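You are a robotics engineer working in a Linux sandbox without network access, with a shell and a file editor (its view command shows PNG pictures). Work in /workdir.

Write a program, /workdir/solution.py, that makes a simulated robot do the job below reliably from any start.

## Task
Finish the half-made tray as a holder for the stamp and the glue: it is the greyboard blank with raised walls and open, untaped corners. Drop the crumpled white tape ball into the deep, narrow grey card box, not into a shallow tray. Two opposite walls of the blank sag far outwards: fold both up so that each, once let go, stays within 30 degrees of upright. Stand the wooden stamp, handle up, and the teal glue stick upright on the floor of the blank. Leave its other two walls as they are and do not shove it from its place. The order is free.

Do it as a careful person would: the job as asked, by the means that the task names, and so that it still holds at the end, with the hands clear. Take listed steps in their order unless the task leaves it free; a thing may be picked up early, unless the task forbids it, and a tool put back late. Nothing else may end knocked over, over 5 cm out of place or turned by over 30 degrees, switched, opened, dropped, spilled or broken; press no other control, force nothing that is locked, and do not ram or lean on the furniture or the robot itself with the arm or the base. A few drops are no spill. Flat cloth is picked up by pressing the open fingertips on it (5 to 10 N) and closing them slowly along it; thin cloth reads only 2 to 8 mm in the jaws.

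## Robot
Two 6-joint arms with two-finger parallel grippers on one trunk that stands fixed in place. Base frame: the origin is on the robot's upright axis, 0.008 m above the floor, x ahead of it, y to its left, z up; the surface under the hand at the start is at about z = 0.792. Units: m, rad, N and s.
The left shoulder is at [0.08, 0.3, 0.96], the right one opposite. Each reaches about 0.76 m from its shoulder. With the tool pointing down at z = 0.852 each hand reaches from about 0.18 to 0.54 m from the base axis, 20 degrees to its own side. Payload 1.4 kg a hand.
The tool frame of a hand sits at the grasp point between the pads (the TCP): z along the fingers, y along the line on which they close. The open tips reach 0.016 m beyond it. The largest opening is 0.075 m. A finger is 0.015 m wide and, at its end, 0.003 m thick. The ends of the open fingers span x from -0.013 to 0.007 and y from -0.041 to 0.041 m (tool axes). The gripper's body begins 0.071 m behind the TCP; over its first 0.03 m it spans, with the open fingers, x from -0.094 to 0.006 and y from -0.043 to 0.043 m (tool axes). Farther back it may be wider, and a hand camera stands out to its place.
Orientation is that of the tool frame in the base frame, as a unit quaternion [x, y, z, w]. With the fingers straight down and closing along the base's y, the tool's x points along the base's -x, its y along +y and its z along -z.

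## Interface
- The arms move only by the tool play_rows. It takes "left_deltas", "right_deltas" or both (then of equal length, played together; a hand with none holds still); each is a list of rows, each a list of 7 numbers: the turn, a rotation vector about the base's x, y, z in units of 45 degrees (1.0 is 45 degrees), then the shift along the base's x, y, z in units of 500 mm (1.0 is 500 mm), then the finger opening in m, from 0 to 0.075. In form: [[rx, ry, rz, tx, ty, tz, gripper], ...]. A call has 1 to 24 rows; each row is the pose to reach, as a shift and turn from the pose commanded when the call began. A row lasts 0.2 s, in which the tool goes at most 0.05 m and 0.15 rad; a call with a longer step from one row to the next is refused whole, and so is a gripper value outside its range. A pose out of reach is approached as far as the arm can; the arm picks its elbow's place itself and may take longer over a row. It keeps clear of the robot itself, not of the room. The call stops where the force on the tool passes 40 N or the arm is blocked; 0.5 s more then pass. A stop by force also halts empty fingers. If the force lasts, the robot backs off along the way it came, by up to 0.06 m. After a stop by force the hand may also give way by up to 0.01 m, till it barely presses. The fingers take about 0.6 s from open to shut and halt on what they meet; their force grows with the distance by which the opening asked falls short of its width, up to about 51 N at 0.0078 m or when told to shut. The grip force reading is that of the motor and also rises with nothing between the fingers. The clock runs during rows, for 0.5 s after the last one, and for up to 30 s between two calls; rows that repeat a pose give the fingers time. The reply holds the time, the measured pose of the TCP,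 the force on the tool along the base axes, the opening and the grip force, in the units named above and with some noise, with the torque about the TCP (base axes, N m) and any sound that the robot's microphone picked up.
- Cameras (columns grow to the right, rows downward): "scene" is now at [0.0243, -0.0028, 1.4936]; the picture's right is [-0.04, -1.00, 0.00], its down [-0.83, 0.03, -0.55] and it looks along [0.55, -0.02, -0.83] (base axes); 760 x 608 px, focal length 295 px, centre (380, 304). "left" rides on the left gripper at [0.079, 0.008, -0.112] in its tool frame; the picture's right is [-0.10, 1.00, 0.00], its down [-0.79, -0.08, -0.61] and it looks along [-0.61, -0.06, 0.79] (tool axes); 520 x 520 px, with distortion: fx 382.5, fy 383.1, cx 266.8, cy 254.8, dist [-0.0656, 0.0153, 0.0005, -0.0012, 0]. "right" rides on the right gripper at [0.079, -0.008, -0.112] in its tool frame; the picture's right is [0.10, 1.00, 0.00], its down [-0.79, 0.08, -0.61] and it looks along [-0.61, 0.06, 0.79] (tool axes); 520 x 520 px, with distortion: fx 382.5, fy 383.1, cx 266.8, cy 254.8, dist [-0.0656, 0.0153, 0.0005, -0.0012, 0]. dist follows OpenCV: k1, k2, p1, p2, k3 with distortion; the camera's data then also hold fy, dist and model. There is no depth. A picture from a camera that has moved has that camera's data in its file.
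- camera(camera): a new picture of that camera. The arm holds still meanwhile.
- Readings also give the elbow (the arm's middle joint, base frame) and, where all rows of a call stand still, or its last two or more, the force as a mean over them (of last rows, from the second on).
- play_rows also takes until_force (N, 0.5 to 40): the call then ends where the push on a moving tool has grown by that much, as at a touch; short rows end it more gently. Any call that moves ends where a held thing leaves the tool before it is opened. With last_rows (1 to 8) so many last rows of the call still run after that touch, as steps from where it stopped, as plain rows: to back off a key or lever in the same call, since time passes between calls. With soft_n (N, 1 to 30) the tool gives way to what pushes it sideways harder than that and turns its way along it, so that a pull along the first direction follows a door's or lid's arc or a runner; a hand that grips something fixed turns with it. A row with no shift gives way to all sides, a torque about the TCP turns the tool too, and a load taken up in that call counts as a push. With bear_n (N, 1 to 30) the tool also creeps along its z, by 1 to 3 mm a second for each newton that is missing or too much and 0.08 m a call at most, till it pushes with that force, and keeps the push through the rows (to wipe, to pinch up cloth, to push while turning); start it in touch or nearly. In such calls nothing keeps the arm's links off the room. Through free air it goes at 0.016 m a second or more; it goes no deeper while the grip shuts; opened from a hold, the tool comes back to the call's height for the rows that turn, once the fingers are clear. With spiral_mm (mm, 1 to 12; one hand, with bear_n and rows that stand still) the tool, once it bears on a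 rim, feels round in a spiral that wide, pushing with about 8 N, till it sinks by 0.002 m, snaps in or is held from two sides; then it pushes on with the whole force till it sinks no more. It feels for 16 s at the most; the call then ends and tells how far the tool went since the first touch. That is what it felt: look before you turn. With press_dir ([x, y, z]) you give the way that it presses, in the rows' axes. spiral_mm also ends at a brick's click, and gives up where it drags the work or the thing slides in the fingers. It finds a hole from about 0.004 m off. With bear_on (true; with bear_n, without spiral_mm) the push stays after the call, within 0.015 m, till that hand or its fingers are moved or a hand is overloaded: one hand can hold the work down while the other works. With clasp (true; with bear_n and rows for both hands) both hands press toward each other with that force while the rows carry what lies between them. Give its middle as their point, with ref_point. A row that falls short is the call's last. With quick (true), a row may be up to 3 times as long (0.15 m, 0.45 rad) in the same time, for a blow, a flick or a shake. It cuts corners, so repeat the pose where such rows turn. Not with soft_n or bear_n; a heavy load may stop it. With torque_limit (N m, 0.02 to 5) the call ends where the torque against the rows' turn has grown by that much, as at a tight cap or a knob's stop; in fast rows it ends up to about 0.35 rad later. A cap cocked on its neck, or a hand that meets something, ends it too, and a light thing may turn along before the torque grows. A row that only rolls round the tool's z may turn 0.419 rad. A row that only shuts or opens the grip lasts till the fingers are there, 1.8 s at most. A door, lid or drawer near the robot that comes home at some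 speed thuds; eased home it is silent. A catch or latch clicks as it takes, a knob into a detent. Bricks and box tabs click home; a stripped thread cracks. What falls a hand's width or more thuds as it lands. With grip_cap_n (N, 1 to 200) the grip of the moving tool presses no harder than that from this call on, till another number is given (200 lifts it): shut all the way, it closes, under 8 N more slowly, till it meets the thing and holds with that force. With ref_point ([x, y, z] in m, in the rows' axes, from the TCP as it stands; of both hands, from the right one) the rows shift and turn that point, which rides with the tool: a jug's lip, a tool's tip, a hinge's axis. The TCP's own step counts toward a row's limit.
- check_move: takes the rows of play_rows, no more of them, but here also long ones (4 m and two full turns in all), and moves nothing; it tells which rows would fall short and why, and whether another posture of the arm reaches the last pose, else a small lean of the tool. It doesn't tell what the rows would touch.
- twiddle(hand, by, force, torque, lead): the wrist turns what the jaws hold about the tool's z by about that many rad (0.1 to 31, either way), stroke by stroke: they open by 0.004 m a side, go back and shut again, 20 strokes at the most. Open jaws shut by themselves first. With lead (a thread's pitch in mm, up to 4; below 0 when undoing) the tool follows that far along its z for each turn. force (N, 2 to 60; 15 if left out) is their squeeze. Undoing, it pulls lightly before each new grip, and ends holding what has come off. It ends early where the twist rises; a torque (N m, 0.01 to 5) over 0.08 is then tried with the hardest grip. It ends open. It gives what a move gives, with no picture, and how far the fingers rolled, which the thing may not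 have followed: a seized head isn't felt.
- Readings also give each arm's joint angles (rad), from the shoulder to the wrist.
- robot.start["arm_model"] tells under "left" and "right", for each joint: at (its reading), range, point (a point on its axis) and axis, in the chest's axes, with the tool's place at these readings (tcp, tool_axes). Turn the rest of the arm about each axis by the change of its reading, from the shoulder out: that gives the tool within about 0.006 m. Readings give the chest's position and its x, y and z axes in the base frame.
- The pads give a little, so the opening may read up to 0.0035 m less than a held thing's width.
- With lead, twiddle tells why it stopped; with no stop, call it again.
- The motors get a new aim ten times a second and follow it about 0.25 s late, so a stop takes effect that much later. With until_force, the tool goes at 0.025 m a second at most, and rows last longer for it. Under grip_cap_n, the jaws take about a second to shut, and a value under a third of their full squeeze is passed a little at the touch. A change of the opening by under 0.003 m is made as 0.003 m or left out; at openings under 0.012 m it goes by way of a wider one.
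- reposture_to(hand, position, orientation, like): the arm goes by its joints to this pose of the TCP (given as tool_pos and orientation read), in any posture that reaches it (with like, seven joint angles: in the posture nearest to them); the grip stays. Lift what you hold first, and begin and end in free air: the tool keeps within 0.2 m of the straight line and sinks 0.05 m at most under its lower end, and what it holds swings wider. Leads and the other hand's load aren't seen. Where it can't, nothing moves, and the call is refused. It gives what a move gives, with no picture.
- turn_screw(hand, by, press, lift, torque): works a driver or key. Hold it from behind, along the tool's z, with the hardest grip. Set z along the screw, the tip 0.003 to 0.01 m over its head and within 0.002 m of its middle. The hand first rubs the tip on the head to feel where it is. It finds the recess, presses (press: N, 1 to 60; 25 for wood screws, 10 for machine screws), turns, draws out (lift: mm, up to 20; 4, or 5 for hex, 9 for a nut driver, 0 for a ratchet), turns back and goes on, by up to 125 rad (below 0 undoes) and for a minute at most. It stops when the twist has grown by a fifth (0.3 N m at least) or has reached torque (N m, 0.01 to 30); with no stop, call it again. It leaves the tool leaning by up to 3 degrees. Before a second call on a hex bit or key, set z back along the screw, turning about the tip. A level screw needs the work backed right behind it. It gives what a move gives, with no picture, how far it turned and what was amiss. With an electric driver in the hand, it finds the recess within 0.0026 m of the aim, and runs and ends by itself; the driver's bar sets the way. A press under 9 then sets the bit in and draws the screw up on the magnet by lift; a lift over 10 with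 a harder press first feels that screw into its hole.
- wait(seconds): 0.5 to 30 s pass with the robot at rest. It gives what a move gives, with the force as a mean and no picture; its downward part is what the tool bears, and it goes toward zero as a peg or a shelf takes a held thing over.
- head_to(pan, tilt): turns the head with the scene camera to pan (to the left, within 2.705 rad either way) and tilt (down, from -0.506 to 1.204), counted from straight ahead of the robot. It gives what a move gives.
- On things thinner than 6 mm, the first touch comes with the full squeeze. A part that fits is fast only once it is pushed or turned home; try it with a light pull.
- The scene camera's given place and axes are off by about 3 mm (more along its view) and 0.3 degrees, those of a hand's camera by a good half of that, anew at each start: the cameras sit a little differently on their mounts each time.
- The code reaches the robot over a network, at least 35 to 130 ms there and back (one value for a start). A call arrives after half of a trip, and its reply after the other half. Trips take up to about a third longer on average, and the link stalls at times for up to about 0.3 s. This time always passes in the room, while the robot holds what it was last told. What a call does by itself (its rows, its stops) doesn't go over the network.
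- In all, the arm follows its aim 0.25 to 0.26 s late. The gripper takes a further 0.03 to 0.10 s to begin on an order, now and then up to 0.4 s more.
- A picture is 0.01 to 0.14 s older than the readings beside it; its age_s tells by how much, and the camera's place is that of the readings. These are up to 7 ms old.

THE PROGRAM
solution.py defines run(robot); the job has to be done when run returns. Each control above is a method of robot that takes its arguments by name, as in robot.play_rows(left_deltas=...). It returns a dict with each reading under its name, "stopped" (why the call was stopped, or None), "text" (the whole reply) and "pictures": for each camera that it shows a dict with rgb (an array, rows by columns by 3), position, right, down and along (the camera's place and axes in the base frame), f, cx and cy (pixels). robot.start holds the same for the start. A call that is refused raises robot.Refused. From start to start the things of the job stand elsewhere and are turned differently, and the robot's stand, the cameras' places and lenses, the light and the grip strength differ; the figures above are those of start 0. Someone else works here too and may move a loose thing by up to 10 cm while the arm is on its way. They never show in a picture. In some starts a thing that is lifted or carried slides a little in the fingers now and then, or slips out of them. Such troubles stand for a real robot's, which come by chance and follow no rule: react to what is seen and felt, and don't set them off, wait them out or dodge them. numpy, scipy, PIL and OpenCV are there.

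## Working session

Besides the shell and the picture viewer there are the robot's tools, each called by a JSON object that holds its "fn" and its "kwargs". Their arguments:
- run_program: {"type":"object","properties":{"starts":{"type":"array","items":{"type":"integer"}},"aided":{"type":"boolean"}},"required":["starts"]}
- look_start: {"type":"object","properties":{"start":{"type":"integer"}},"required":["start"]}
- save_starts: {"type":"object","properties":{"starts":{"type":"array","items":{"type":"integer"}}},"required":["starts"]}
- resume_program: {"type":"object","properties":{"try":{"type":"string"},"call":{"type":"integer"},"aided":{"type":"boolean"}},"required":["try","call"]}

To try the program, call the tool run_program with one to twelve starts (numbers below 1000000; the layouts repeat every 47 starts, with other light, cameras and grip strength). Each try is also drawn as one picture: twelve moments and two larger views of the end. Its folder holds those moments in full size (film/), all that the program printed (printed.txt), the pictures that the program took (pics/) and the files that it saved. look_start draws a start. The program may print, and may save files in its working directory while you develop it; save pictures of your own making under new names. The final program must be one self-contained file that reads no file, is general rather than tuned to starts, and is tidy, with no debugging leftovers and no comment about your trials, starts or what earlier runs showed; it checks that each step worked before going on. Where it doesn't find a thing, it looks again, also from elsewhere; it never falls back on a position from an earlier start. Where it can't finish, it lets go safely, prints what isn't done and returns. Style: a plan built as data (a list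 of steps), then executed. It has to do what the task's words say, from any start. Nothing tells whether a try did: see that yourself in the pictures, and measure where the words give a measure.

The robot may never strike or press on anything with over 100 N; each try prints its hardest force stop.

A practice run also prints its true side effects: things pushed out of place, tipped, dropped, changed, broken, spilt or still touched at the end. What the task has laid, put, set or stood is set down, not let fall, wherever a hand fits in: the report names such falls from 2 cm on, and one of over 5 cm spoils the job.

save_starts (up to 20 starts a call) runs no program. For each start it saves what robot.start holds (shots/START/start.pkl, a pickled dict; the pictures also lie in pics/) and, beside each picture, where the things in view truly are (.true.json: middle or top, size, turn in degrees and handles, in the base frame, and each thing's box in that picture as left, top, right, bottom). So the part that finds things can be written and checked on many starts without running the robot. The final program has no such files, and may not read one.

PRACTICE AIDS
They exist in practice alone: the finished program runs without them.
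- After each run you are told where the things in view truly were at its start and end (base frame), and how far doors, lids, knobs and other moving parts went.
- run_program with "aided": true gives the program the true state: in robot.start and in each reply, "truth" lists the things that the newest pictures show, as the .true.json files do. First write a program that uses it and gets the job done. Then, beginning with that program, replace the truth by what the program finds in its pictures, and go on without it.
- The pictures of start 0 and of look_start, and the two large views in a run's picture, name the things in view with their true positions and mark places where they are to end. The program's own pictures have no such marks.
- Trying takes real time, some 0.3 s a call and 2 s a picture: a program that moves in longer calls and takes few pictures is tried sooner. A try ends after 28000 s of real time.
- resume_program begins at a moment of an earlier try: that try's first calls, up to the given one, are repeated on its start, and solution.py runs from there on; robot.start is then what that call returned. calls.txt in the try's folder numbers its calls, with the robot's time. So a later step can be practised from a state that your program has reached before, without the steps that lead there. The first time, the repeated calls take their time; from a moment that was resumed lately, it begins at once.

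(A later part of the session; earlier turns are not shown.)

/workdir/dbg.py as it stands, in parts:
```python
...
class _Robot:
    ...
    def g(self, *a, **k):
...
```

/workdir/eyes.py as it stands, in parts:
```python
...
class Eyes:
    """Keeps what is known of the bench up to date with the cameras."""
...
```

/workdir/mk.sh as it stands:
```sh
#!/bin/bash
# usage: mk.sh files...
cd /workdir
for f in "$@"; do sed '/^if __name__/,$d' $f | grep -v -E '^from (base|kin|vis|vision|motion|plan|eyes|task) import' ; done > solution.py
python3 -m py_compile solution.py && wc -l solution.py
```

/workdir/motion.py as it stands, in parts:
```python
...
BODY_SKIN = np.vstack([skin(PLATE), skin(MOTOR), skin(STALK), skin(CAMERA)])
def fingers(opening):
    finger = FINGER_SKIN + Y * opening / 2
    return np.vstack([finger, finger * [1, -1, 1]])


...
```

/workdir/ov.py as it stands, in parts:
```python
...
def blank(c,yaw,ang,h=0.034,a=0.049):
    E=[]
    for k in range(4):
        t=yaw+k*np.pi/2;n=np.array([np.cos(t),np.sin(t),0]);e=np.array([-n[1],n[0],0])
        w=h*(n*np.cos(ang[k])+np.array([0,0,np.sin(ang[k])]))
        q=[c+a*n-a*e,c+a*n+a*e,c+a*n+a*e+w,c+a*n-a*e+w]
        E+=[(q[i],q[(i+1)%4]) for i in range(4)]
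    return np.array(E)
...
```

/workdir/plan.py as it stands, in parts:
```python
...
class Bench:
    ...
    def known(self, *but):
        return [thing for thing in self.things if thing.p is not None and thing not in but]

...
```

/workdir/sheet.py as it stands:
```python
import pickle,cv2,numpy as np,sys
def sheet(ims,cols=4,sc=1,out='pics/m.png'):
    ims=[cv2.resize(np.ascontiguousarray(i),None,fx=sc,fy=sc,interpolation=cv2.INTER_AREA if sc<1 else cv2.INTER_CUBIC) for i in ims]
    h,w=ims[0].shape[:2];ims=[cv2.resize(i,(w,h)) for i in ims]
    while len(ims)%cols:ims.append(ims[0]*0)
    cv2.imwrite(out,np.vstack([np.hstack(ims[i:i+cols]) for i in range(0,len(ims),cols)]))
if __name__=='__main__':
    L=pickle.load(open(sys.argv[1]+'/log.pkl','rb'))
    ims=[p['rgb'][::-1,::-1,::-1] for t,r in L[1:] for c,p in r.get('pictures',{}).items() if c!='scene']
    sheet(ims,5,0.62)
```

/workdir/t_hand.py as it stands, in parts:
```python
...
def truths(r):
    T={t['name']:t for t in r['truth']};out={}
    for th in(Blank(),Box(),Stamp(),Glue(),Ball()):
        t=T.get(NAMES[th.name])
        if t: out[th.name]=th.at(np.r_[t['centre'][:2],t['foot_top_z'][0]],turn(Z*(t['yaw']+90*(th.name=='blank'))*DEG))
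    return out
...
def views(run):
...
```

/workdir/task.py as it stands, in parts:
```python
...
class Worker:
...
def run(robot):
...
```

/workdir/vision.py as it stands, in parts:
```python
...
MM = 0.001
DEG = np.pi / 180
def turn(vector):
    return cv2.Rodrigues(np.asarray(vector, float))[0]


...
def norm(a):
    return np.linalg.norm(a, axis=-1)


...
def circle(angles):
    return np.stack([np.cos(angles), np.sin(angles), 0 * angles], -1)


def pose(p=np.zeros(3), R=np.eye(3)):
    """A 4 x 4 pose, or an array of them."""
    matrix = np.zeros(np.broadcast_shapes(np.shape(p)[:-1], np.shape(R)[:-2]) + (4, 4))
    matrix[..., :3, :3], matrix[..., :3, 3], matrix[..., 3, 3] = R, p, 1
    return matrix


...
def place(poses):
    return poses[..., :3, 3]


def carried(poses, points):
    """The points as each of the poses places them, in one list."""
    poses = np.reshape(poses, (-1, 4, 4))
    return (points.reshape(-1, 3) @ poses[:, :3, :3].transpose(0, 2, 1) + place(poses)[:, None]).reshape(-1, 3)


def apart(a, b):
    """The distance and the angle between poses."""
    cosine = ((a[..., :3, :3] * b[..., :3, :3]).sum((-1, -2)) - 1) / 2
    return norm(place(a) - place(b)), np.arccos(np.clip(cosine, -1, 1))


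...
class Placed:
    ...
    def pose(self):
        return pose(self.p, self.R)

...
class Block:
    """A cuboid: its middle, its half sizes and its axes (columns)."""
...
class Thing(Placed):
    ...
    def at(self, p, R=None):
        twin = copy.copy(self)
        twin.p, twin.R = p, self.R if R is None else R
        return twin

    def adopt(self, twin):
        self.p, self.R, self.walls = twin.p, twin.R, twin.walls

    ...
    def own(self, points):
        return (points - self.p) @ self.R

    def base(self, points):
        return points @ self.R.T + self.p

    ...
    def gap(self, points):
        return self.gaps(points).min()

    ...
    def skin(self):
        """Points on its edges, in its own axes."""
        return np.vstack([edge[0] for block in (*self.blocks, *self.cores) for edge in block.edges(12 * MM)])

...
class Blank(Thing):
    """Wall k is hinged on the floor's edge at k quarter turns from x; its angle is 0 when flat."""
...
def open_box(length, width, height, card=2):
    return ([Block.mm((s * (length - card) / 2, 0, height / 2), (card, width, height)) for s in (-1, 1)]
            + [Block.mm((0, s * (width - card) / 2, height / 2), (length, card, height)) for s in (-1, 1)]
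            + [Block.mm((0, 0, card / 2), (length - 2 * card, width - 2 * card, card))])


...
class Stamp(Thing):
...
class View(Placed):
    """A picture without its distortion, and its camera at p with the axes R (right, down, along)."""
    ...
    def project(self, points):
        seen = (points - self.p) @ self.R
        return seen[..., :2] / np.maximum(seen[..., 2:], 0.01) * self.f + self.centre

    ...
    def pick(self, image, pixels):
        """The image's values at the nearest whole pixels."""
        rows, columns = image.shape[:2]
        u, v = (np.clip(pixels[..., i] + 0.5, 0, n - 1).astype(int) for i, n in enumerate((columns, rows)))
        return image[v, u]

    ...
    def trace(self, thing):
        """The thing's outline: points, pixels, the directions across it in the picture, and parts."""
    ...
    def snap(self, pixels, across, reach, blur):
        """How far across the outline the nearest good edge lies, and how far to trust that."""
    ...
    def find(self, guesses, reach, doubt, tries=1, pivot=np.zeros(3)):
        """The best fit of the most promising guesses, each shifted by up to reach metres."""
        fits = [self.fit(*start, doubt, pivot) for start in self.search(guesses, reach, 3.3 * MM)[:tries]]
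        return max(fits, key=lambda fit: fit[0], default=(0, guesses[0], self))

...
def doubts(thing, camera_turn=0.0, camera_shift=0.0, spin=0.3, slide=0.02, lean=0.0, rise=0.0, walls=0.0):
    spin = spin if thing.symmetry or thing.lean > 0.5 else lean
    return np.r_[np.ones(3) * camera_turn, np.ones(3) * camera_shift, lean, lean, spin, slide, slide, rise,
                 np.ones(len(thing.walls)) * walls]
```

```bash
cd /workdir && sed -i 's/^BODY_SKIN = np.vstack(\(.*\))$/BODY_SKIN = np.hstack(\1)[0]/' motion.py && wc -l vision.py motion.py plan.py eyes.py task.py && cat > mock.py <<'EOF'
import task
from task import *
from t_hand import truths
import pickle,json,sys,time
class Mock:
    class Refused(Exception):pass
    def __init__(s,n):
        s.start=pickle.load(open(f'shots/{n}/start.pkl','rb'));s.r={k:v for k,v in s.start.items() if k!='pictures'};s.r.update(stopped=None,text='');s.calls=s.rows=0
        s.T=truths({'truth':sum((json.load(open(f'shots/{n}/pics/000_{c}.true.json'))['things'] for c in('scene','left','right')),[])});s.low={}
        s.T.setdefault('stamp',Stamp().at(s.T['blank'].base(np.array([.05,-.15,0]))))
    def play_rows(s,**kw):
        side='left' if 'left_deltas' in kw else 'right';rows=np.array(kw[side+'_deltas']);assert len(rows)<=24
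        p=np.array(s.r[side+'_tool_pos']);R=Rotation.from_quat(s.r[side+'_orientation']).as_matrix()
        P=np.array([pose(p,R)]+[pose(p+r[3:6]*.5,turn(r[:3]*np.pi/4)@R) for r in rows]);d,a=apart(P[1:],P[:-1]);assert d.max()<.05 and a.max()<.15,(d,a)
        w=s.worker;arm=w.arms[side=='right'];g=rows[-1,6];near=None
        for t in w.bench.known():
            if hasattr(t,'hold') and norm(t.base(Z*t.hold)-place(P[-1]))<.02:near=t
        if arm.held or near:g=max(g,(arm.held or near).width)
        pts=carried(P,np.vstack([fingers(g).reshape(-1,3),BODY_SKIN]+([carried(inv(arm.grasp),arm.held.skin())] if arm.held else [])))
        if sys._getframe(3).f_code.co_name in('travel','park'):
          for t in w.bench.known(arm.held):s.low[t.name]=min(s.low.get(t.name,99),round(t.gap(pts)/MM))
          s.low['table']=min(s.low.get('table',99),round((pts[:,2].min()-w.bench.table)/MM))
        s.r.update({side+'_tool_pos':place(P[-1]),side+'_orientation':Rotation.from_matrix(P[-1][:3,:3]).as_quat(),side+'_opening':g});s.calls+=1;s.rows+=len(rows)
        return s.r
def survey(self,*a,**k):
    if self.bench.blank.p is None:
        for t in self.bench.things:t.adopt(self.robot.T[t.name])
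        self.bench.table=self.bench.blank.p[2]
    for t in self.bench.things:t.seen=True
Eyes.survey=survey;Eyes.look=lambda *a,**k:True;Eyes.measure=lambda s,arm:setattr(arm,'measured',True)
_i=Worker.__init__
def init(s,r):_i(s,r);r.worker=s
Worker.__init__=init
if __name__=='__main__':
  for n in map(int,sys.argv[1:]):
    t0=time.time();m=Mock(n);run(m);print(n,'calls',m.calls,'rows',m.rows,m.low,round(time.time()-t0),flush=True)
EOF
OMP_NUM_THREADS=1 python3 mock.py 0 14 17
```

```text
  501 vision.py
  178 motion.py
  173 plan.py
   86 eyes.py
  155 task.py
 1093 total
0 calls 80 rows 382 {'table': 41, 'blank': 12, 'box': 23, 'stamp': 15, 'glue': 28, 'ball': 27} 7
14 calls 79 rows 394 {'table': 43, 'blank': 24, 'box': 22, 'stamp': 3, 'glue': 21, 'ball': 23} 11
stand ['stamp'] no way to put the stamp down
17 calls 58 rows 295 {'table': 28, 'blank': 19, 'box': 27, 'stamp': 38, 'glue': 3, 'ball': 23} 5
```

```bash
cd /workdir && ./mk.sh vision.py motion.py plan.py eyes.py task.py dbg.py
```

```text
1145 solution.py
```

{"fn": "run_program", "kwargs": {"starts": [0], "aided": true}}

```text
start 0: the program ran to its end; ended at 128 s after 77 calls; force stops 0; side effects: stamp is still touched; picture: runs/012_start0/film.png
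truly, at the start (base frame, m): crumpled tape ball middle [0.567, -0.045, 0.815], turned -86.0 degrees; deep card box middle [0.6, 0.114, 0.822], turned 71.0 degrees; blank wall middle [0.568, -0.107, 0.803], turned to 39.2 degrees (shut 0.0, open 90.0); blank wall middle [0.563, 0.018, 0.803], turned to 39.2 degrees (shut 0.0, open 90.0); lot stamp middle [0.708, -0.087, 0.829], turned -135.0 degrees; greyboard blank middle [0.566, -0.045, 0.792], turned -88.0 degrees; glue stick middle [0.566, 0.239, 0.84], turned -166.0 degrees; cream card strip middle [0.493, 0.383, 0.792], turned -86.0 degrees; cream card strip middle [0.482, 0.407, 0.793], turned -86.0 degrees; cream card strip middle [0.551, 0.435, 0.792], turned -86.0 degrees; white card strip middle [0.507, 0.48, 0.793], turned -86.0 degrees; white card strip middle [0.388, 0.511, 0.792], turned -86.0 degrees; blank wall middle [0.511, -0.047, 0.809], turned to 73.1 degrees (shut 0.0, open 90.0); tape roll middle [0.655, -0.453, 0.864], turned to -0.0 degrees (shut 0.0, open 360.0); grey card tray middle [0.42, 0.588, 0.81], turned -178.0 degrees; tape dispenser middle [0.657, -0.484, 0.839], turned -86.0 degrees
truly, at the end (base frame, m): crumpled tape ball middle [0.598, 0.12, 0.815], turned -73.0 degrees; deep card box middle [0.6, 0.114, 0.822], turned 71.0 degrees; blank wall middle [0.567, -0.093, 0.81], turned to 76.5 degrees (shut 0.0, open 90.0); blank wall middle [0.562, 0.014, 0.81], turned to 78.1 degrees (shut 0.0, open 90.0); lot stamp middle [0.211, -0.494, 0.975], turned 141.0 degrees; greyboard blank middle [0.565, -0.039, 0.792], turned -87.0 degrees; glue stick middle [0.566, 0.239, 0.84], turned -166.0 degrees; white card strip middle [0.388, 0.511, 0.792], turned -86.0 degrees;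 grey card tray middle [0.42, 0.588, 0.81], turned -178.0 degrees; cream card strip middle [0.424, 0.593, 0.794], turned 165.0 degrees; cream card strip middle [0.482, 0.407, 0.793], turned -86.0 degrees; white card strip middle [0.507, 0.48, 0.793], turned -86.0 degrees; grey card strip middle [0.435, 0.689, 0.808], turned -159.0 degrees; cream card strip middle [0.493, 0.383, 0.792], turned -86.0 degrees; white card strip middle [0.435, 0.697, 0.811], turned -166.0 degrees; white card strip middle [0.435, 0.69, 0.802], turned -173.0 degrees
truly, parts that move: blank wall turns from 0 (shut) to 90 (open) degrees: 39.2 at the start, 39 to 39.2 on the way, 39 at the end; blank wall turns from 0 (shut) to 90 (open) degrees: 39.2 at the start, 39 to 39.2 on the way, 39 at the end; blank wall turns from 0 (shut) to 90 (open) degrees: 73.1 at the start, 73.1 to 73.2 on the way, 73.2 at the end; tape roll turns from 0 (shut) to 360 (open) degrees: -0 at the start, -0 to -0 on the way, -0 at the end; blank wall turns from 0 (shut) to 90 (open) degrees: 73.1 at the start, 73.1 to 73.2 on the way, 73.2 at the end; blank wall turns from 0 (shut) to 90 (open) degrees: 0 at the start, 0 to 0 on the way, 0 at the end; blank wall turns from 0 (shut) to 90 (open) degrees: 0 at the start, 0 to 0 on the way, 0 at the end; blank wall turns from 0 (shut) to 90 (open) degrees: -0.1 at the start, -0.1 to -0.1 on the way, -0.1 at the end
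stand ['stamp'] the blank is not where it was
```

```bash
cd /workdir; d=$(ls -d runs/* | tail -1); grep -v ' rows ' $d/out.txt | cut -c1-170 | sed 's/  */ /g' | head -90
```

```text
[1] park left
[3] park right
[4] survey
[5] find blank x946 0.47 at [563.2 -40.2 817. ] moved [203.2 439.8 0. ] lean 0 [73. 39. 73. 39.] err [-2.8 4.8 25. ] tilt 0 13.6s
[5] find box x560 0.60 at [595.5 116.8 830. ] moved [235.5 476.8 0. ] lean 0 err [-4.5 2.8 8. ] tilt 0 6.0s
[5] find stamp x420 0.52 at [702.1 -81.2 837.5] moved [342.1 278.8 0. ] lean 0 err [-5.9 5.8 8.5] tilt 0 1.1s
[5] find glue x35 0.53 at [564.8 240.8 848.5] moved [204.8 600.8 0. ] lean 0 err [-1.2 1.8 8.5] tilt 0 0.1s
[5] find ball x1 0.58 at [563.3 -40.2 823.5] moved [0.1 0.1 0. ] lean 0 err [-3.7 4.8 8.5] tilt 0 0.0s
[5] pick ball 
[5] choose move the ball
[5] chose left
[6] measure left
[7] find blank x1 0.61 at [569.3 -47.3 811.2] moved [ 6.1 -7.1 -5.8] lean 0 [72.5 38.8 71.9 38.9] err [ 3.3 -2.3 19.2] tilt 0 0.1s
[7] arm [-1. 1.1 0.6] [-0.4 1.2 -2. ] table 794.2
[8] look left ball
[9] find blank x13 0.71 at [572. -48. 811.2] moved [ 2.7 -0.7 0. ] lean 0 [76.3 38. 68.4 37.5] err [ 6. -3. 19.2] tilt 0 0.2s
[9] find stamp x1 0.66 at [714. -90.9 831.7] moved [ 6.3 -9.1 0. ] lean 0 err [ 6. -3.9 2.7] tilt 0 0.0s
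[9] find ball x1 0.39 at [571.3 -48.9 817.7] moved [ 3.5 -8.4 0. ] lean 0 err [ 4.3 -3.9 2.7] tilt 0 0.0s
[9] arm [-1.2 1.4 2.5] [-0.5 0.7 -2. ] table 794.2
[9] choose move the ball
[9] chose left
[10] look left ball
[11] find blank x13 0.67 at [567.3 -49.8 811.2] moved [-4.7 -1.8 0. ] lean 0 [70.8 38.5 71.6 38. ] err [ 1.3 -4.8 19.2] tilt 0 0.2s
[11] find stamp x1 0.54 at [711.1 -92.6 831.7] moved [-2.9 -1.7 0. ] lean 0 err [ 3.1 -5.6 2.7] tilt 0 0.1s
[11] find ball x1 0.35 at [568.7 -49.7 817.7] moved [-2.6 -0.8 0. ] lean 0 err [ 1.7 -4.7 2.7] tilt 0 0.0s
[11] arm [-1. 1.4 0.8] [-0.3 1. -2.2] table 794.2
[16] put left box 
[16] choose put the ball down
[16] chose left
[17] look left box
[18] find box x1 0.67 at [601.9 115. 824.2] moved [ 1.6 -2.8 0. ] lean 0 err [1.9 1. 2.2] tilt 0 0.1s
[18] arm [-1. 1.5 1.2] [-0.1 1.1 -2.3] table 794.2
[18] choose put the ball down
[18] chose left
[19] look left
[20] find stamp x1 0.71 at [712.6 -92.8 831.7] moved [ 1.5 -0.2 0. ] lean 0 err [ 4.6 -5.8 2.7] tilt 0 0.1s
[20] arm [-1.1 1.5 3.2] [ 0.4 0.8 -2.6] table 794.2
[22] look left
[23] find box x1 0.52 at [602. 111.4 824.2] moved [ 0.1 -3.6 0. ] lean 0 err [ 2. -2.6 2.2] tilt 0 0.1s
[23] find stamp x1 0.66 at [713.5 -94.7 831.7] moved [ 0.9 -1.9 0. ] lean 0 err [ 5.5 -7.7 2.7] tilt 0 0.1s
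[23] arm [-1.1 1.6 0.9] [ 0.7 0.3 -2.9] table 794.2
[25] park left
[26] survey
[27] find blank x1 0.54 at [568.5 -40.9 811.2] moved [1.1 8.8 0. ] lean 0 [70.8 38.5 71.6 38. ] err [ 2.5 4.1 19.2] tilt 0 0.1s
[27] find box x1 0.61 at [601.3 117.8 824.2] moved [-0.7 6.4 0. ] lean 0 err [1.3 3.8 2.2] tilt 0 0.0s
[27] find stamp x1 0.49 at [708.3 -82. 831.7] moved [-5.2 12.7 0. ] lean 0 err [0.3 5. 2.7] tilt 0 0.0s
[27] find glue x1 0.56 at [569.8 243. 842.7] moved [0.5 0.1 0. ] lean 0 err [3.8 4. 2.7] tilt 0 0.0s
[27] find ball x1 0.75 at [601.8 123.4 818.2] moved [-0.3 12.1 0. ] lean 0 err [3.8 3.4 3.2] tilt 0 0.0s
[27] fold 3
[27] choose fold the wall
[27] chose right
[28] measure right
[29] find blank x1 0.75 at [565.1 -44.8 811.2] moved [-2.2 5. 0. ] lean 0 [73.4 38.1 72.7 38. ] err [-0.9 0.2 19.2] tilt 0 0.2s
[29] arm [ 0.3 -0.8 3.3] [0.9 0.5 0.6] table 794.2
[30] look right blank
[31] find box x1 0.62 at [599.5 115.7 824.2] moved [-2.5 4.3 0. ] lean 0 err [-0.5 1.7 2.2] tilt 0 0.1s
[31] find stamp x1 0.66 at [707.7 -86. 831.7] moved [-5.8 8.7 0. ] lean 0 err [-0.3 1. 2.7] tilt 0 0.1s
[31] find ball x1 0.37 at [603.8 124.8 818.2] moved [ 1.8 13.4 0. ] lean 0 err [5.8 4.8 3.2] tilt 0 0.0s
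[31] find blank x13 0.76 at [566.6 -44. 811.2] moved [1.5 0.7 0. ] lean 0 [76.5 36.3 71.4 36.3] err [ 0.6 1. 19.2] tilt 0 0.2s
[31] arm [ 0.5 -1.1 3. ] [ 1. -0.1 0.5] table 794.2
[31] choose fold the wall
[31] chose right
[32] look right blank
[33] find stamp x1 0.69 at [705.7 -86.9 831.7] moved [-2.1 -1. 0. ] lean 0 err [-2.3 0.1 2.7] tilt 0 0.1s
[33] find blank x13 0.62 at [567.5 -44.7 811.2] moved [ 0.9 -0.6 0. ] lean 0 [75.5 35. 70.3 38.8] err [ 1.5 0.3 19.2] tilt 0 0.3s
[33] arm [ 0.5 -1.1 3.5] [ 1.2 -0.5 0.4] table 794.2
[43] look right blank
[44] find box x1 0.61 at [600.8 116.3 824.2] moved [1.3 0.7 0. ] lean 0 err [0.8 2.3 2.2] tilt 0 0.1s
[44] find stamp x1 0.63 at [709.4 -86.1 831.7] moved [3.8 0.8 0. ] lean 0 err [1.4 0.9 2.7] tilt 0 0.1s
[44] find ball x1 0.37 at [603.6 124.3 818.2] moved [-0.3 -0.5 0. ] lean 0 err [5.6 4.3 3.2] tilt 0 0.0s
[44] find blank x13 0.75 at [566.1 -42.2 811.2] moved [-1.4 2.4 0. ] lean 0 [75.9 36. 71.9 76.4] err [ 0.1 0.8 19.2] tilt 0 0.2s
[44] arm [ 0.5 -1.1 3.3] [ 1.1 -0.1 0.5] table 794.2
[44] park right
[45] survey
[46] find blank x1 0.60 at [568.7 -38.5 811.2] moved [2.6 3.7 0. ] lean 0 [75.9 36. 71.9 76.4] err [ 2.7 4.5 19.2] tilt 0 0.1s
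[46] find box x1 0.61 at [601.2 117.7 824.2] moved [0.4 1.4 0. ] lean 0 err [1.2 3.7 2.2] tilt 0 0.0s
[46] find stamp x1 0.53 at [707.6 -81.7 831.7] moved [-1.8 4.4 0. ] lean 0 err [-0.4 5.3 2.7] tilt 0 0.0s
[46] find glue x1 0.55 at [569.7 243. 842.7] moved [0.4 0.1 0. ] lean 0 err [3.7 4. 2.7] tilt 0 0.0s
[46] find ball x1 0.72 at [601.9 123.8 818.2] moved [-1.7 -0.5 0. ] lean 0 err [3.9 3.8 3.2] tilt 0 0.0s
[46] fold 1
[46] choose fold the wall
[46] chose right
[47] look right blank
[48] find box x1 0.63 at [602. 113.8 824.2] moved [ 1.2 -2.5 0. ] lean 0 err [ 2. -0.2 2.2] tilt 0 0.1s
[48] find stamp x1 0.63 at [710.5 -88.6 831.7] moved [ 1. -2.5 0. ] lean 0 err [ 2.5 -1.6 2.7] tilt 0 0.1s
[48] find ball x1 0.30 at [606.1 122.9 818.2] moved [ 2.6 -1.4 0. ] lean 0 err [8.1 2.9 3.2] tilt 0 0.0s
[48] find blank x13 0.75 at [567.3 -44.1 811.2] moved [ 1.2 -1.9 0. ] lean 0 [75.1 36.5 72. 76.6] err [ 1.3 -1.1 19.2] tilt 0 0.2s
[48] arm [ 0.4 -1. 2.8] [ 1.1 -0.2 0.5] table 794.2
[48] choose fold the wall
[48] chose right
```

```bash
cd /workdir && cat > show.py <<'EOF'
import sys,pickle,cv2,numpy as np,glob
from sheet import sheet
d=sys.argv[1];F=pickle.load(open(d+'/finds.pkl','rb'));sel=[int(a) for a in sys.argv[2:]]
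ims=[]
for f in sorted(glob.glob(d+'/pics/*.png')):
    n=f.split('/')[-1][:-4];k=int(n[:3])
    if (sel and k not in sel) or (not sel and (k==0 or 'scene' in n)):continue
    im=cv2.imread(f);scene='scene' in n;z=1;txt=[n];o=np.zeros(2)
    if scene:
        c=[x[3].mean(0) for x in F if 'scene' in x[0] and x[1]=='blank'][0];z=2;o=np.maximum(c-[150,130],0).astype(int)
        im=cv2.resize(im[o[1]:o[1]+260,o[0]:o[0]+260],(520,520),interpolation=cv2.INTER_CUBIC);o=o-.25
    for p,name,like,px,free in F:
        if p!=n:continue
        txt.append(f'{name} {like:.2f}')
        for u,fr in zip((px-o)*z,free):
            if abs(u).max()<2000:cv2.circle(im,tuple((u*16).astype(int)),10 if scene else 18,(0,0,255) if fr else (255,0,0),-1,cv2.LINE_AA,4)
    if not scene:im=im[::-1,::-1].copy()
    for i,t in enumerate(txt):cv2.putText(im,t,(4,20+20*i),0,.65,(0,255,255),2)
    ims.append(im)
sheet(ims,min(len(ims),4 if len(ims)<=8 else 5),0.8 if len(ims)<=4 else 0.62)
EOF
d=runs/012_start0; grep -E ' rows |TROUB' $d/out.txt | sed -n '24,33p;37,46p' | cut -c1-190 | sed 's/  */ /g'; grep -v ' rows ' $d/out.txt | tail -22 | head -14| cut -c1-150 | sed 's/  */ /g';  python3 show.py $d
```

```text
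[35] rows right 2 t 69.7 [ 572.7 -108.5 838.3] open 0.0359 0.0 F [-0.1, -0.3, 2.8] true [566. -45. 792.] y-88 t0 [39.0, 39.0, 73.2, 73.2, 0.0]
[36] rows right 4 t 71.1 [ 573.7 -109.6 813.1] open 0.0359 0.1 F [-5.4, -1.7, 1.3] true [566. -45. 792.] y-88 t0 [39.0, 39.0, 73.2, 73.2, 0.0]
[37] rows right 2 t 72.2 [ 573.1 -108.2 813.3] open 0.0223 1.0 F [-0.7, -0.4, 3.1] true [566. -44. 792.] y-88 t0 [39.4, 39.0, 73.2, 73.2, 0.0]
[38] rows right 7 t 74.2 [573.1 -92.3 827.6] open 0.0006 39.1 F [-10.9, -5.5, 0.7] true [566. -44. 793.] y-87 t1 [88.5, 38.2, 73.3, 73.2, 0.0]
[39] rows right 2 t 75.1 [573. -91.9 827.9] open 0.0006 38.9 F [-6.1, -3.7, -0.3] true [566. -44. 793.] y-87 t1 [88.3, 38.3, 73.4, 73.2, 0.0]
[40] rows right 1 t 75.9 [573.3 -92.7 827.6] open 0.0006 39.2 F [-5.4, -2.4, 0.9] true [566. -44. 793.] y-87 t1 [88.6, 38.3, 73.4, 73.2, 0.0]
[41] rows right 1 t 76.7 [572.3 -96.7 824.4] open 0.0277 0.1 F [9.7, 3.9, -1.6] true [566. -43. 792.] y-87 t0 [76.8, 38.2, 73.4, 73.2, 0.0]
[42] rows right 3 t 78.1 [573.3 -96.3 859.8] open 0.0277 0.0 F [-2.0, -1.0, -2.7] true [566. -43. 792.] y-87 t0 [76.8, 38.2, 73.4, 73.2, 0.0]
[43] rows right 4 t 79.5 [513. -52.6 921.6] open 0.075 0.0 F [-4.5, -2.2, 0.9] true [566. -43. 792.] y-87 t0 [76.8, 38.2, 73.2, 73.4, 0.0]
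[45] rows right 16 t 83.8 [ 220. -497.7 999. ] open 0.075 0.1 F [-0.5, -1.0, -1.1] true [566. -43. 792.] y-87 t0 [76.8, 38.2]
[52] rows right 2 t 92.8 [550.1 24.2 836.4] open 0.0359 0.0 F [-4.5, -3.8, 1.4] true [566. -43. 792.] y-87 t0 [76.8, 38.2, 73.2, 73.4, 0.0, 0.0]
[53] rows right 4 t 94.2 [550.3 22.6 811.4] open 0.0359 0.1 F [5.2, 4.4, 2.3] true [566. -43. 792.] y-87 t0 [76.8, 38.2, 73.2, 73.4, 0.0, 0.0]
[54] rows right 1 t 94.9 [549.3 23.9 813. ] open 0.0359 0.0 F [-5.9, -4.8, 0.8] true [566. -43. 792.] y-87 t0 [76.8, 38.2, 73.2, 73.4, 0.0, 0.0]
[55] rows right 1 t 95.7 [550.9 23.7 814.2] open 0.0359 0.1 F [-4.8, -3.8, 0.9] true [566. -43. 792.] y-87 t0 [76.8, 38.2, 73.2, 73.4, 0.0, 0.0]
[56] rows right 2 t 96.8 [551.9 23.7 814.9] open 0.0221 0.6 F [-1.6, -1.5, -0.1] true [566. -41. 792.] y-88 t0 [76.8, 39.8, 73.2, 73.4, 0.0, 0.0]
[57] rows right 5 t 98.4 [552.3 11. 826.2] open 0.0006 49.2 F [5.8, 5.3, 0.1] true [565. -38. 793.] y-87 t0 [76.6, 90.0, 73.2, 73.6, 0.0, 0.0]
[58] rows right 2 t 99.3 [552.3 11. 826. ] open 0.0006 49.0 F [4.9, 4.7, -0.1] true [565. -38. 793.] y-87 t0 [76.6, 89.9, 73.3, 73.6, 0.0, 0.0]
[59] rows right 2 t 100.3 [552.1 10.7 826.9] open 0.0006 49.1 F [4.7, 4.0, -2.3] true [564. -38. 793.] y-87 t1 [76.6, 90.0, 73.3, 73.6, 0.0, 0.0]
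[60] rows right 2 t 101.3 [552.5 13. 827. ] open 0.0279 0.0 F [-10.0, -8.8, 0.0] true [565. -39. 792.] y-87 t0 [76.5, 78.1, 73.2, 73.6, 0.0, 0.0]
[61] rows right 3 t 102.5 [551.9 11.8 859. ] open 0.0279 0.1 F [-0.4, -0.8, -2.8] true [565. -39. 792.] y-87 t0 [76.5, 78.1, 73.2, 73.6, 0.0, 0.0]
[67] choose move the stamp
[67] chose right
[68] look right stamp
[69] find stamp x1 0.73 at [709.9 -88.3 831.7] moved [1.7 0.8 0. ] lean 0 err [ 1.9 -1.3 2.7] tilt 0 0.2s
[69] arm [ 0.5 -1. 6.5] [1.1 0. 0.5] table 794.2
[73] put right blank 
[73] choose put the stamp down
[73] chose right
[74] look right blank
[75] find stamp x1 0.64 at [451.9 -41.2 902.1] moved [1.4 1.3 0.8] lean 14 err [0.9 1.8 2.1] tilt 15 0.2s
[75] find box x1 0.62 at [599.7 114.1 824.2] moved [-1.5 1.4 0. ] lean 0 err [-0.3 0.1 2.2] tilt 0 0.1s
[75] find ball x1 0.00 at [618.5 141.4 818.2] moved [13.7 19.6 0. ] lean 0 err [20.5 21.4 3.2] tilt 0 0.0s
[75] find blank x13 0.37 at [557.4 -38.7 811.2] moved [-7.4 2.3 0. ] lean 0 [77.3 80.2 76.4 78.1] err [-7.6 0.3 19.2] tilt 0 0.2s
[75] TROUBLE the blank is not where it was
```

View /workdir/pics/m.png

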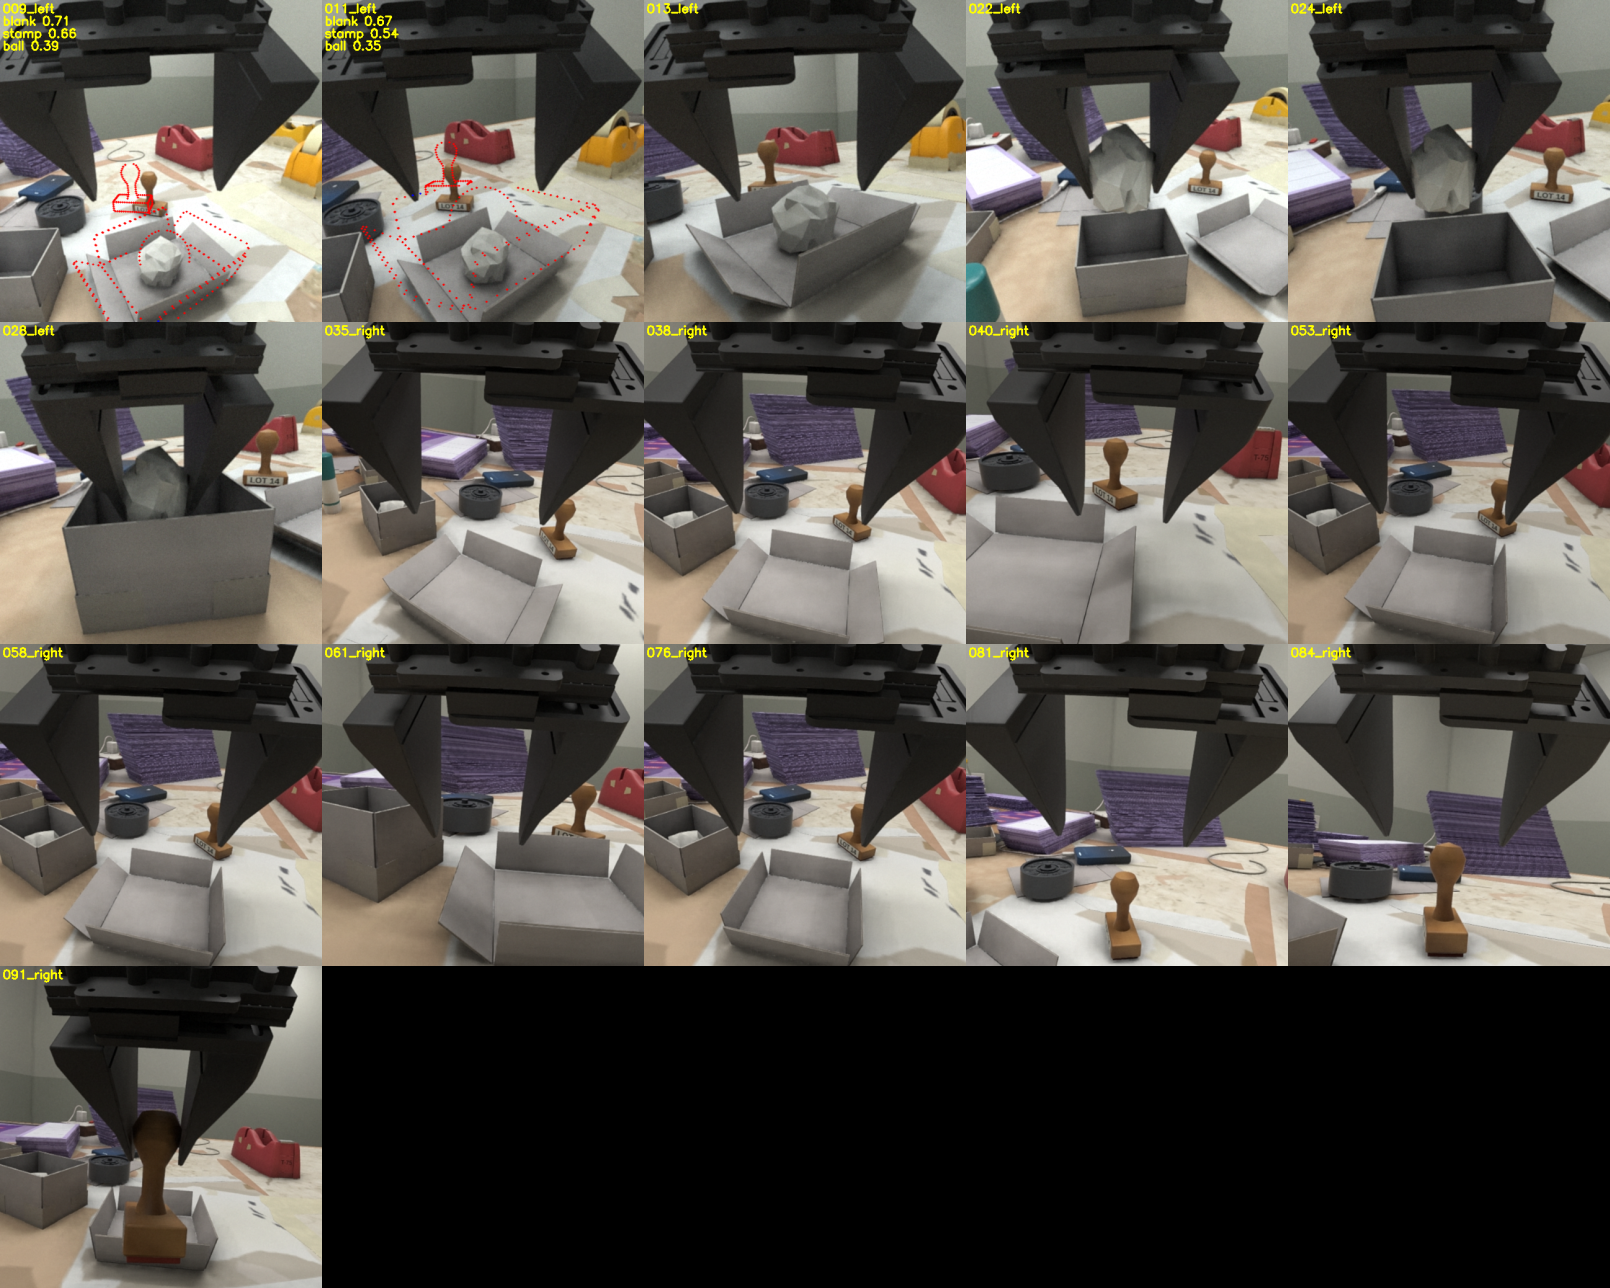

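```bash
cd /workdir && cat > t_dim.py <<'EOF'
from t_hand import *
from scipy.optimize import least_squares
np.set_printoptions(precision=2,suppress=True,linewidth=200)
def blocks(n,x,th):
    x=x*MM
    if n=='blank':
        B=[]
        for k,a in enumerate(np.array([73.1,39.1,73.1,39.1])*DEG):
            out=circle(k*np.pi/2);ax=turn(Z*k*np.pi/2)@turn(-Y*a);h=.034+x[0];c=.0015+x[1]
            B.append(Block(out*(.049+x[2])+(.0015+x[3])*Z+ax@[h/2,0,-c/2+x[5]],[h/2,.049+x[4],c/2],ax))
        return B+[th.blocks[-1]]
    if n=='box':return open_box(95+x[0]/MM,75+x[1]/MM,60+x[2]/MM,2+x[3]/MM)
    if n=='stamp':return [Block(Z*(.012+x[0]),np.array([.028,.014,.008])+x[1:4]/2)]
    return []
D=[]
for run in ['runs/006_start0']+[f'runs/007_start{i}' for i in(1,2,3,5,6)]:
    for c,pic,v,p,R,q,T in views(run):
        ms=[]
        for n,th in T.items():
            if n=='ball' or norm(th.p-v.p)>0.42 or v.pick(v.free,v.trace(th)[1]).mean()<0.7:continue
            like,th2,v2=v.find([th],0.05,doubts(th,3*DEG,0.012,spin=0,slide=0),1,p)
            if like<0.5:continue
            P,U,A,part=v2.trace(th);g,tr=v2.snap(U,A,2.5,0.7);k=tr>0.35;P=th.own(P)
            for i,b in enumerate(blocks(n,np.zeros(6),th)):P[part==i]=((P[part==i]-th.blocks[i].middle)@th.blocks[i].axes)/b.half
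            ms.append((n,th,P[k],(U+A*g[:,None])[k],A[k],part[k]))
        if ms:D.append((run,v2,ms))
N=['blank','box','stamp','glue'];runs=sorted({d[0] for d in D})
def one(d,dim,off,cam):
    run,v,ms=d;w=copy.copy(v);w.R=turn(cam[:3]*DEG)@v.R;w.p=v.p+cam[3:]*MM;o=[]
    for n,th,P,U,A,part in ms:
        x=dim[N.index(n)];e=off[runs.index(run),N.index(n)];Q=P*[1+x[4]/100,1+x[4]/100,1+x[5]/100]
        for i,b in enumerate(blocks(n,x,th)):Q[part==i]=b.middle+(P[part==i]*b.half)@b.axes.T
        o.append(((w.project(th.base(Q@turn(Z*e[3]*DEG).T)+e[:3]*MM)-U)*A).sum(1))
    return np.concatenate(o)
ng=24+len(runs)*16;g=np.zeros(ng);cams=np.zeros((len(D),6));sp=lambda g:(g[:24].reshape(4,6),g[24:].reshape(-1,4,4))
prior=np.r_[np.full(24,.5),np.full(ng-24,100.)]
for it in range(6):
    H=np.diag(prior);b=-prior*g;back=[];tot=[]
    for d,cam in zip(D,cams):
        r=one(d,*sp(g),cam);w=1/(1+(r/(1.0 if it>1 else 5))**2);tot.append(r);i0=24+16*runs.index(d[0]);idx=np.r_[0:24,i0:i0+16]
        J=np.zeros((len(r),ng));J[:,idx]=np.array([(one(d,*sp(g+np.eye(ng)[i]*.01),cam)-r)/.01 for i in idx]).T
        C=np.array([(one(d,*sp(g),cam+e*.01)-r)/.01 for e in np.eye(6)]).T
        K=np.linalg.solve(C.T*w@C+.05*np.eye(6),C.T*w);Jp=J-C@(K@J);H+=Jp.T*w@Jp;b-=Jp.T@(w*(r-C@(K@r)));back.append((K,J,r))
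    s=np.linalg.solve(H,b)*(it>0);g+=s
    for cam,(K,J,r) in zip(cams,back):cam-=K@(r+J@s)
    print(np.median(np.abs(np.concatenate(tot))))
print('blank h,card,half,hingez,walllen/2,normal | box l,w,h,card | stamp zc,l,w,h,r%,z% | glue r%,z%');print(sp(g)[0])
EOF
OMP_NUM_THREADS=1 python3 t_dim.py
```

```text
0.801301506135351
0.5904279150224043
0.4950191856032441
0.4693842961414713
0.4595426963075565
0.4547792283173875
blank h,card,half,hingez,walllen/2,normal | box l,w,h,card | stamp zc,l,w,h,r%,z% | glue r%,z%
[[-0.61 -0.47  0.33 -0.59 -0.17  0.2 ]
 [-0.44 -0.41  0.17 -0.37  0.    0.  ]
 [-3.05 -0.67 -0.28 -0.88  0.67 -3.58]
 [ 0.    0.    0.    0.    0.21  2.01]]
```

```bash
cd /workdir && cat > t_zoom.py <<'EOF'
from t_hand import *
def load(f):
    pic=json.load(open(f+'.json'));pic['rgb']=cv2.imread(f+'.png')[:,:,::-1].copy();return pic
def zoom(pic,th,v,size=(760,760)):
    rgb=cv2.undistort(pic['rgb'],np.array([[v.f[0],0,v.centre[0]],[0,v.f[1],v.centre[1]],[0,0,1]]),np.array(pic['dist'],float))
    U=v.trace(th)[1];c=(U.max(0)+U.min(0))/2;z=min(np.array(size)/(np.ptp(U,axis=0)+24))
    M=np.c_[np.eye(2)*z,np.array(size)/2-c*z];im=cv2.warpAffine((255*(rgb[:,:,::-1]/255)**.8).astype(np.uint8),M,size,flags=cv2.INTER_CUBIC)
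    for u in U*z+M[:,2]:cv2.circle(im,tuple((u*16).astype(int)),22,(0,255,0),-1,cv2.LINE_AA,4)
    return im[::-1,::-1]
if __name__=='__main__':
  ims=[]
  for f,th,sz in(('084_right',Stamp().at(np.array([.708,-.087,.792]),turn(Z*45*DEG)),(400,760)),('035_right',Blank().at(np.array([.566,-.045,.792]),turn(Z*2*DEG)),(1100,760))):
    pic=load('runs/012_start0/pics/'+f);v=View(pic)
    l,t2,v2=v.find([th],.04,doubts(th,3*DEG,.01,spin=.01,slide=0),1,v.p);print(l);ims.append(zoom(pic,t2,v2,sz))
  cv2.imwrite('pics/m.png',np.hstack(ims))
EOF
OMP_NUM_THREADS=1 python3 t_zoom.py
```

```text
0.7436958545752614
0.7368171097345634
```

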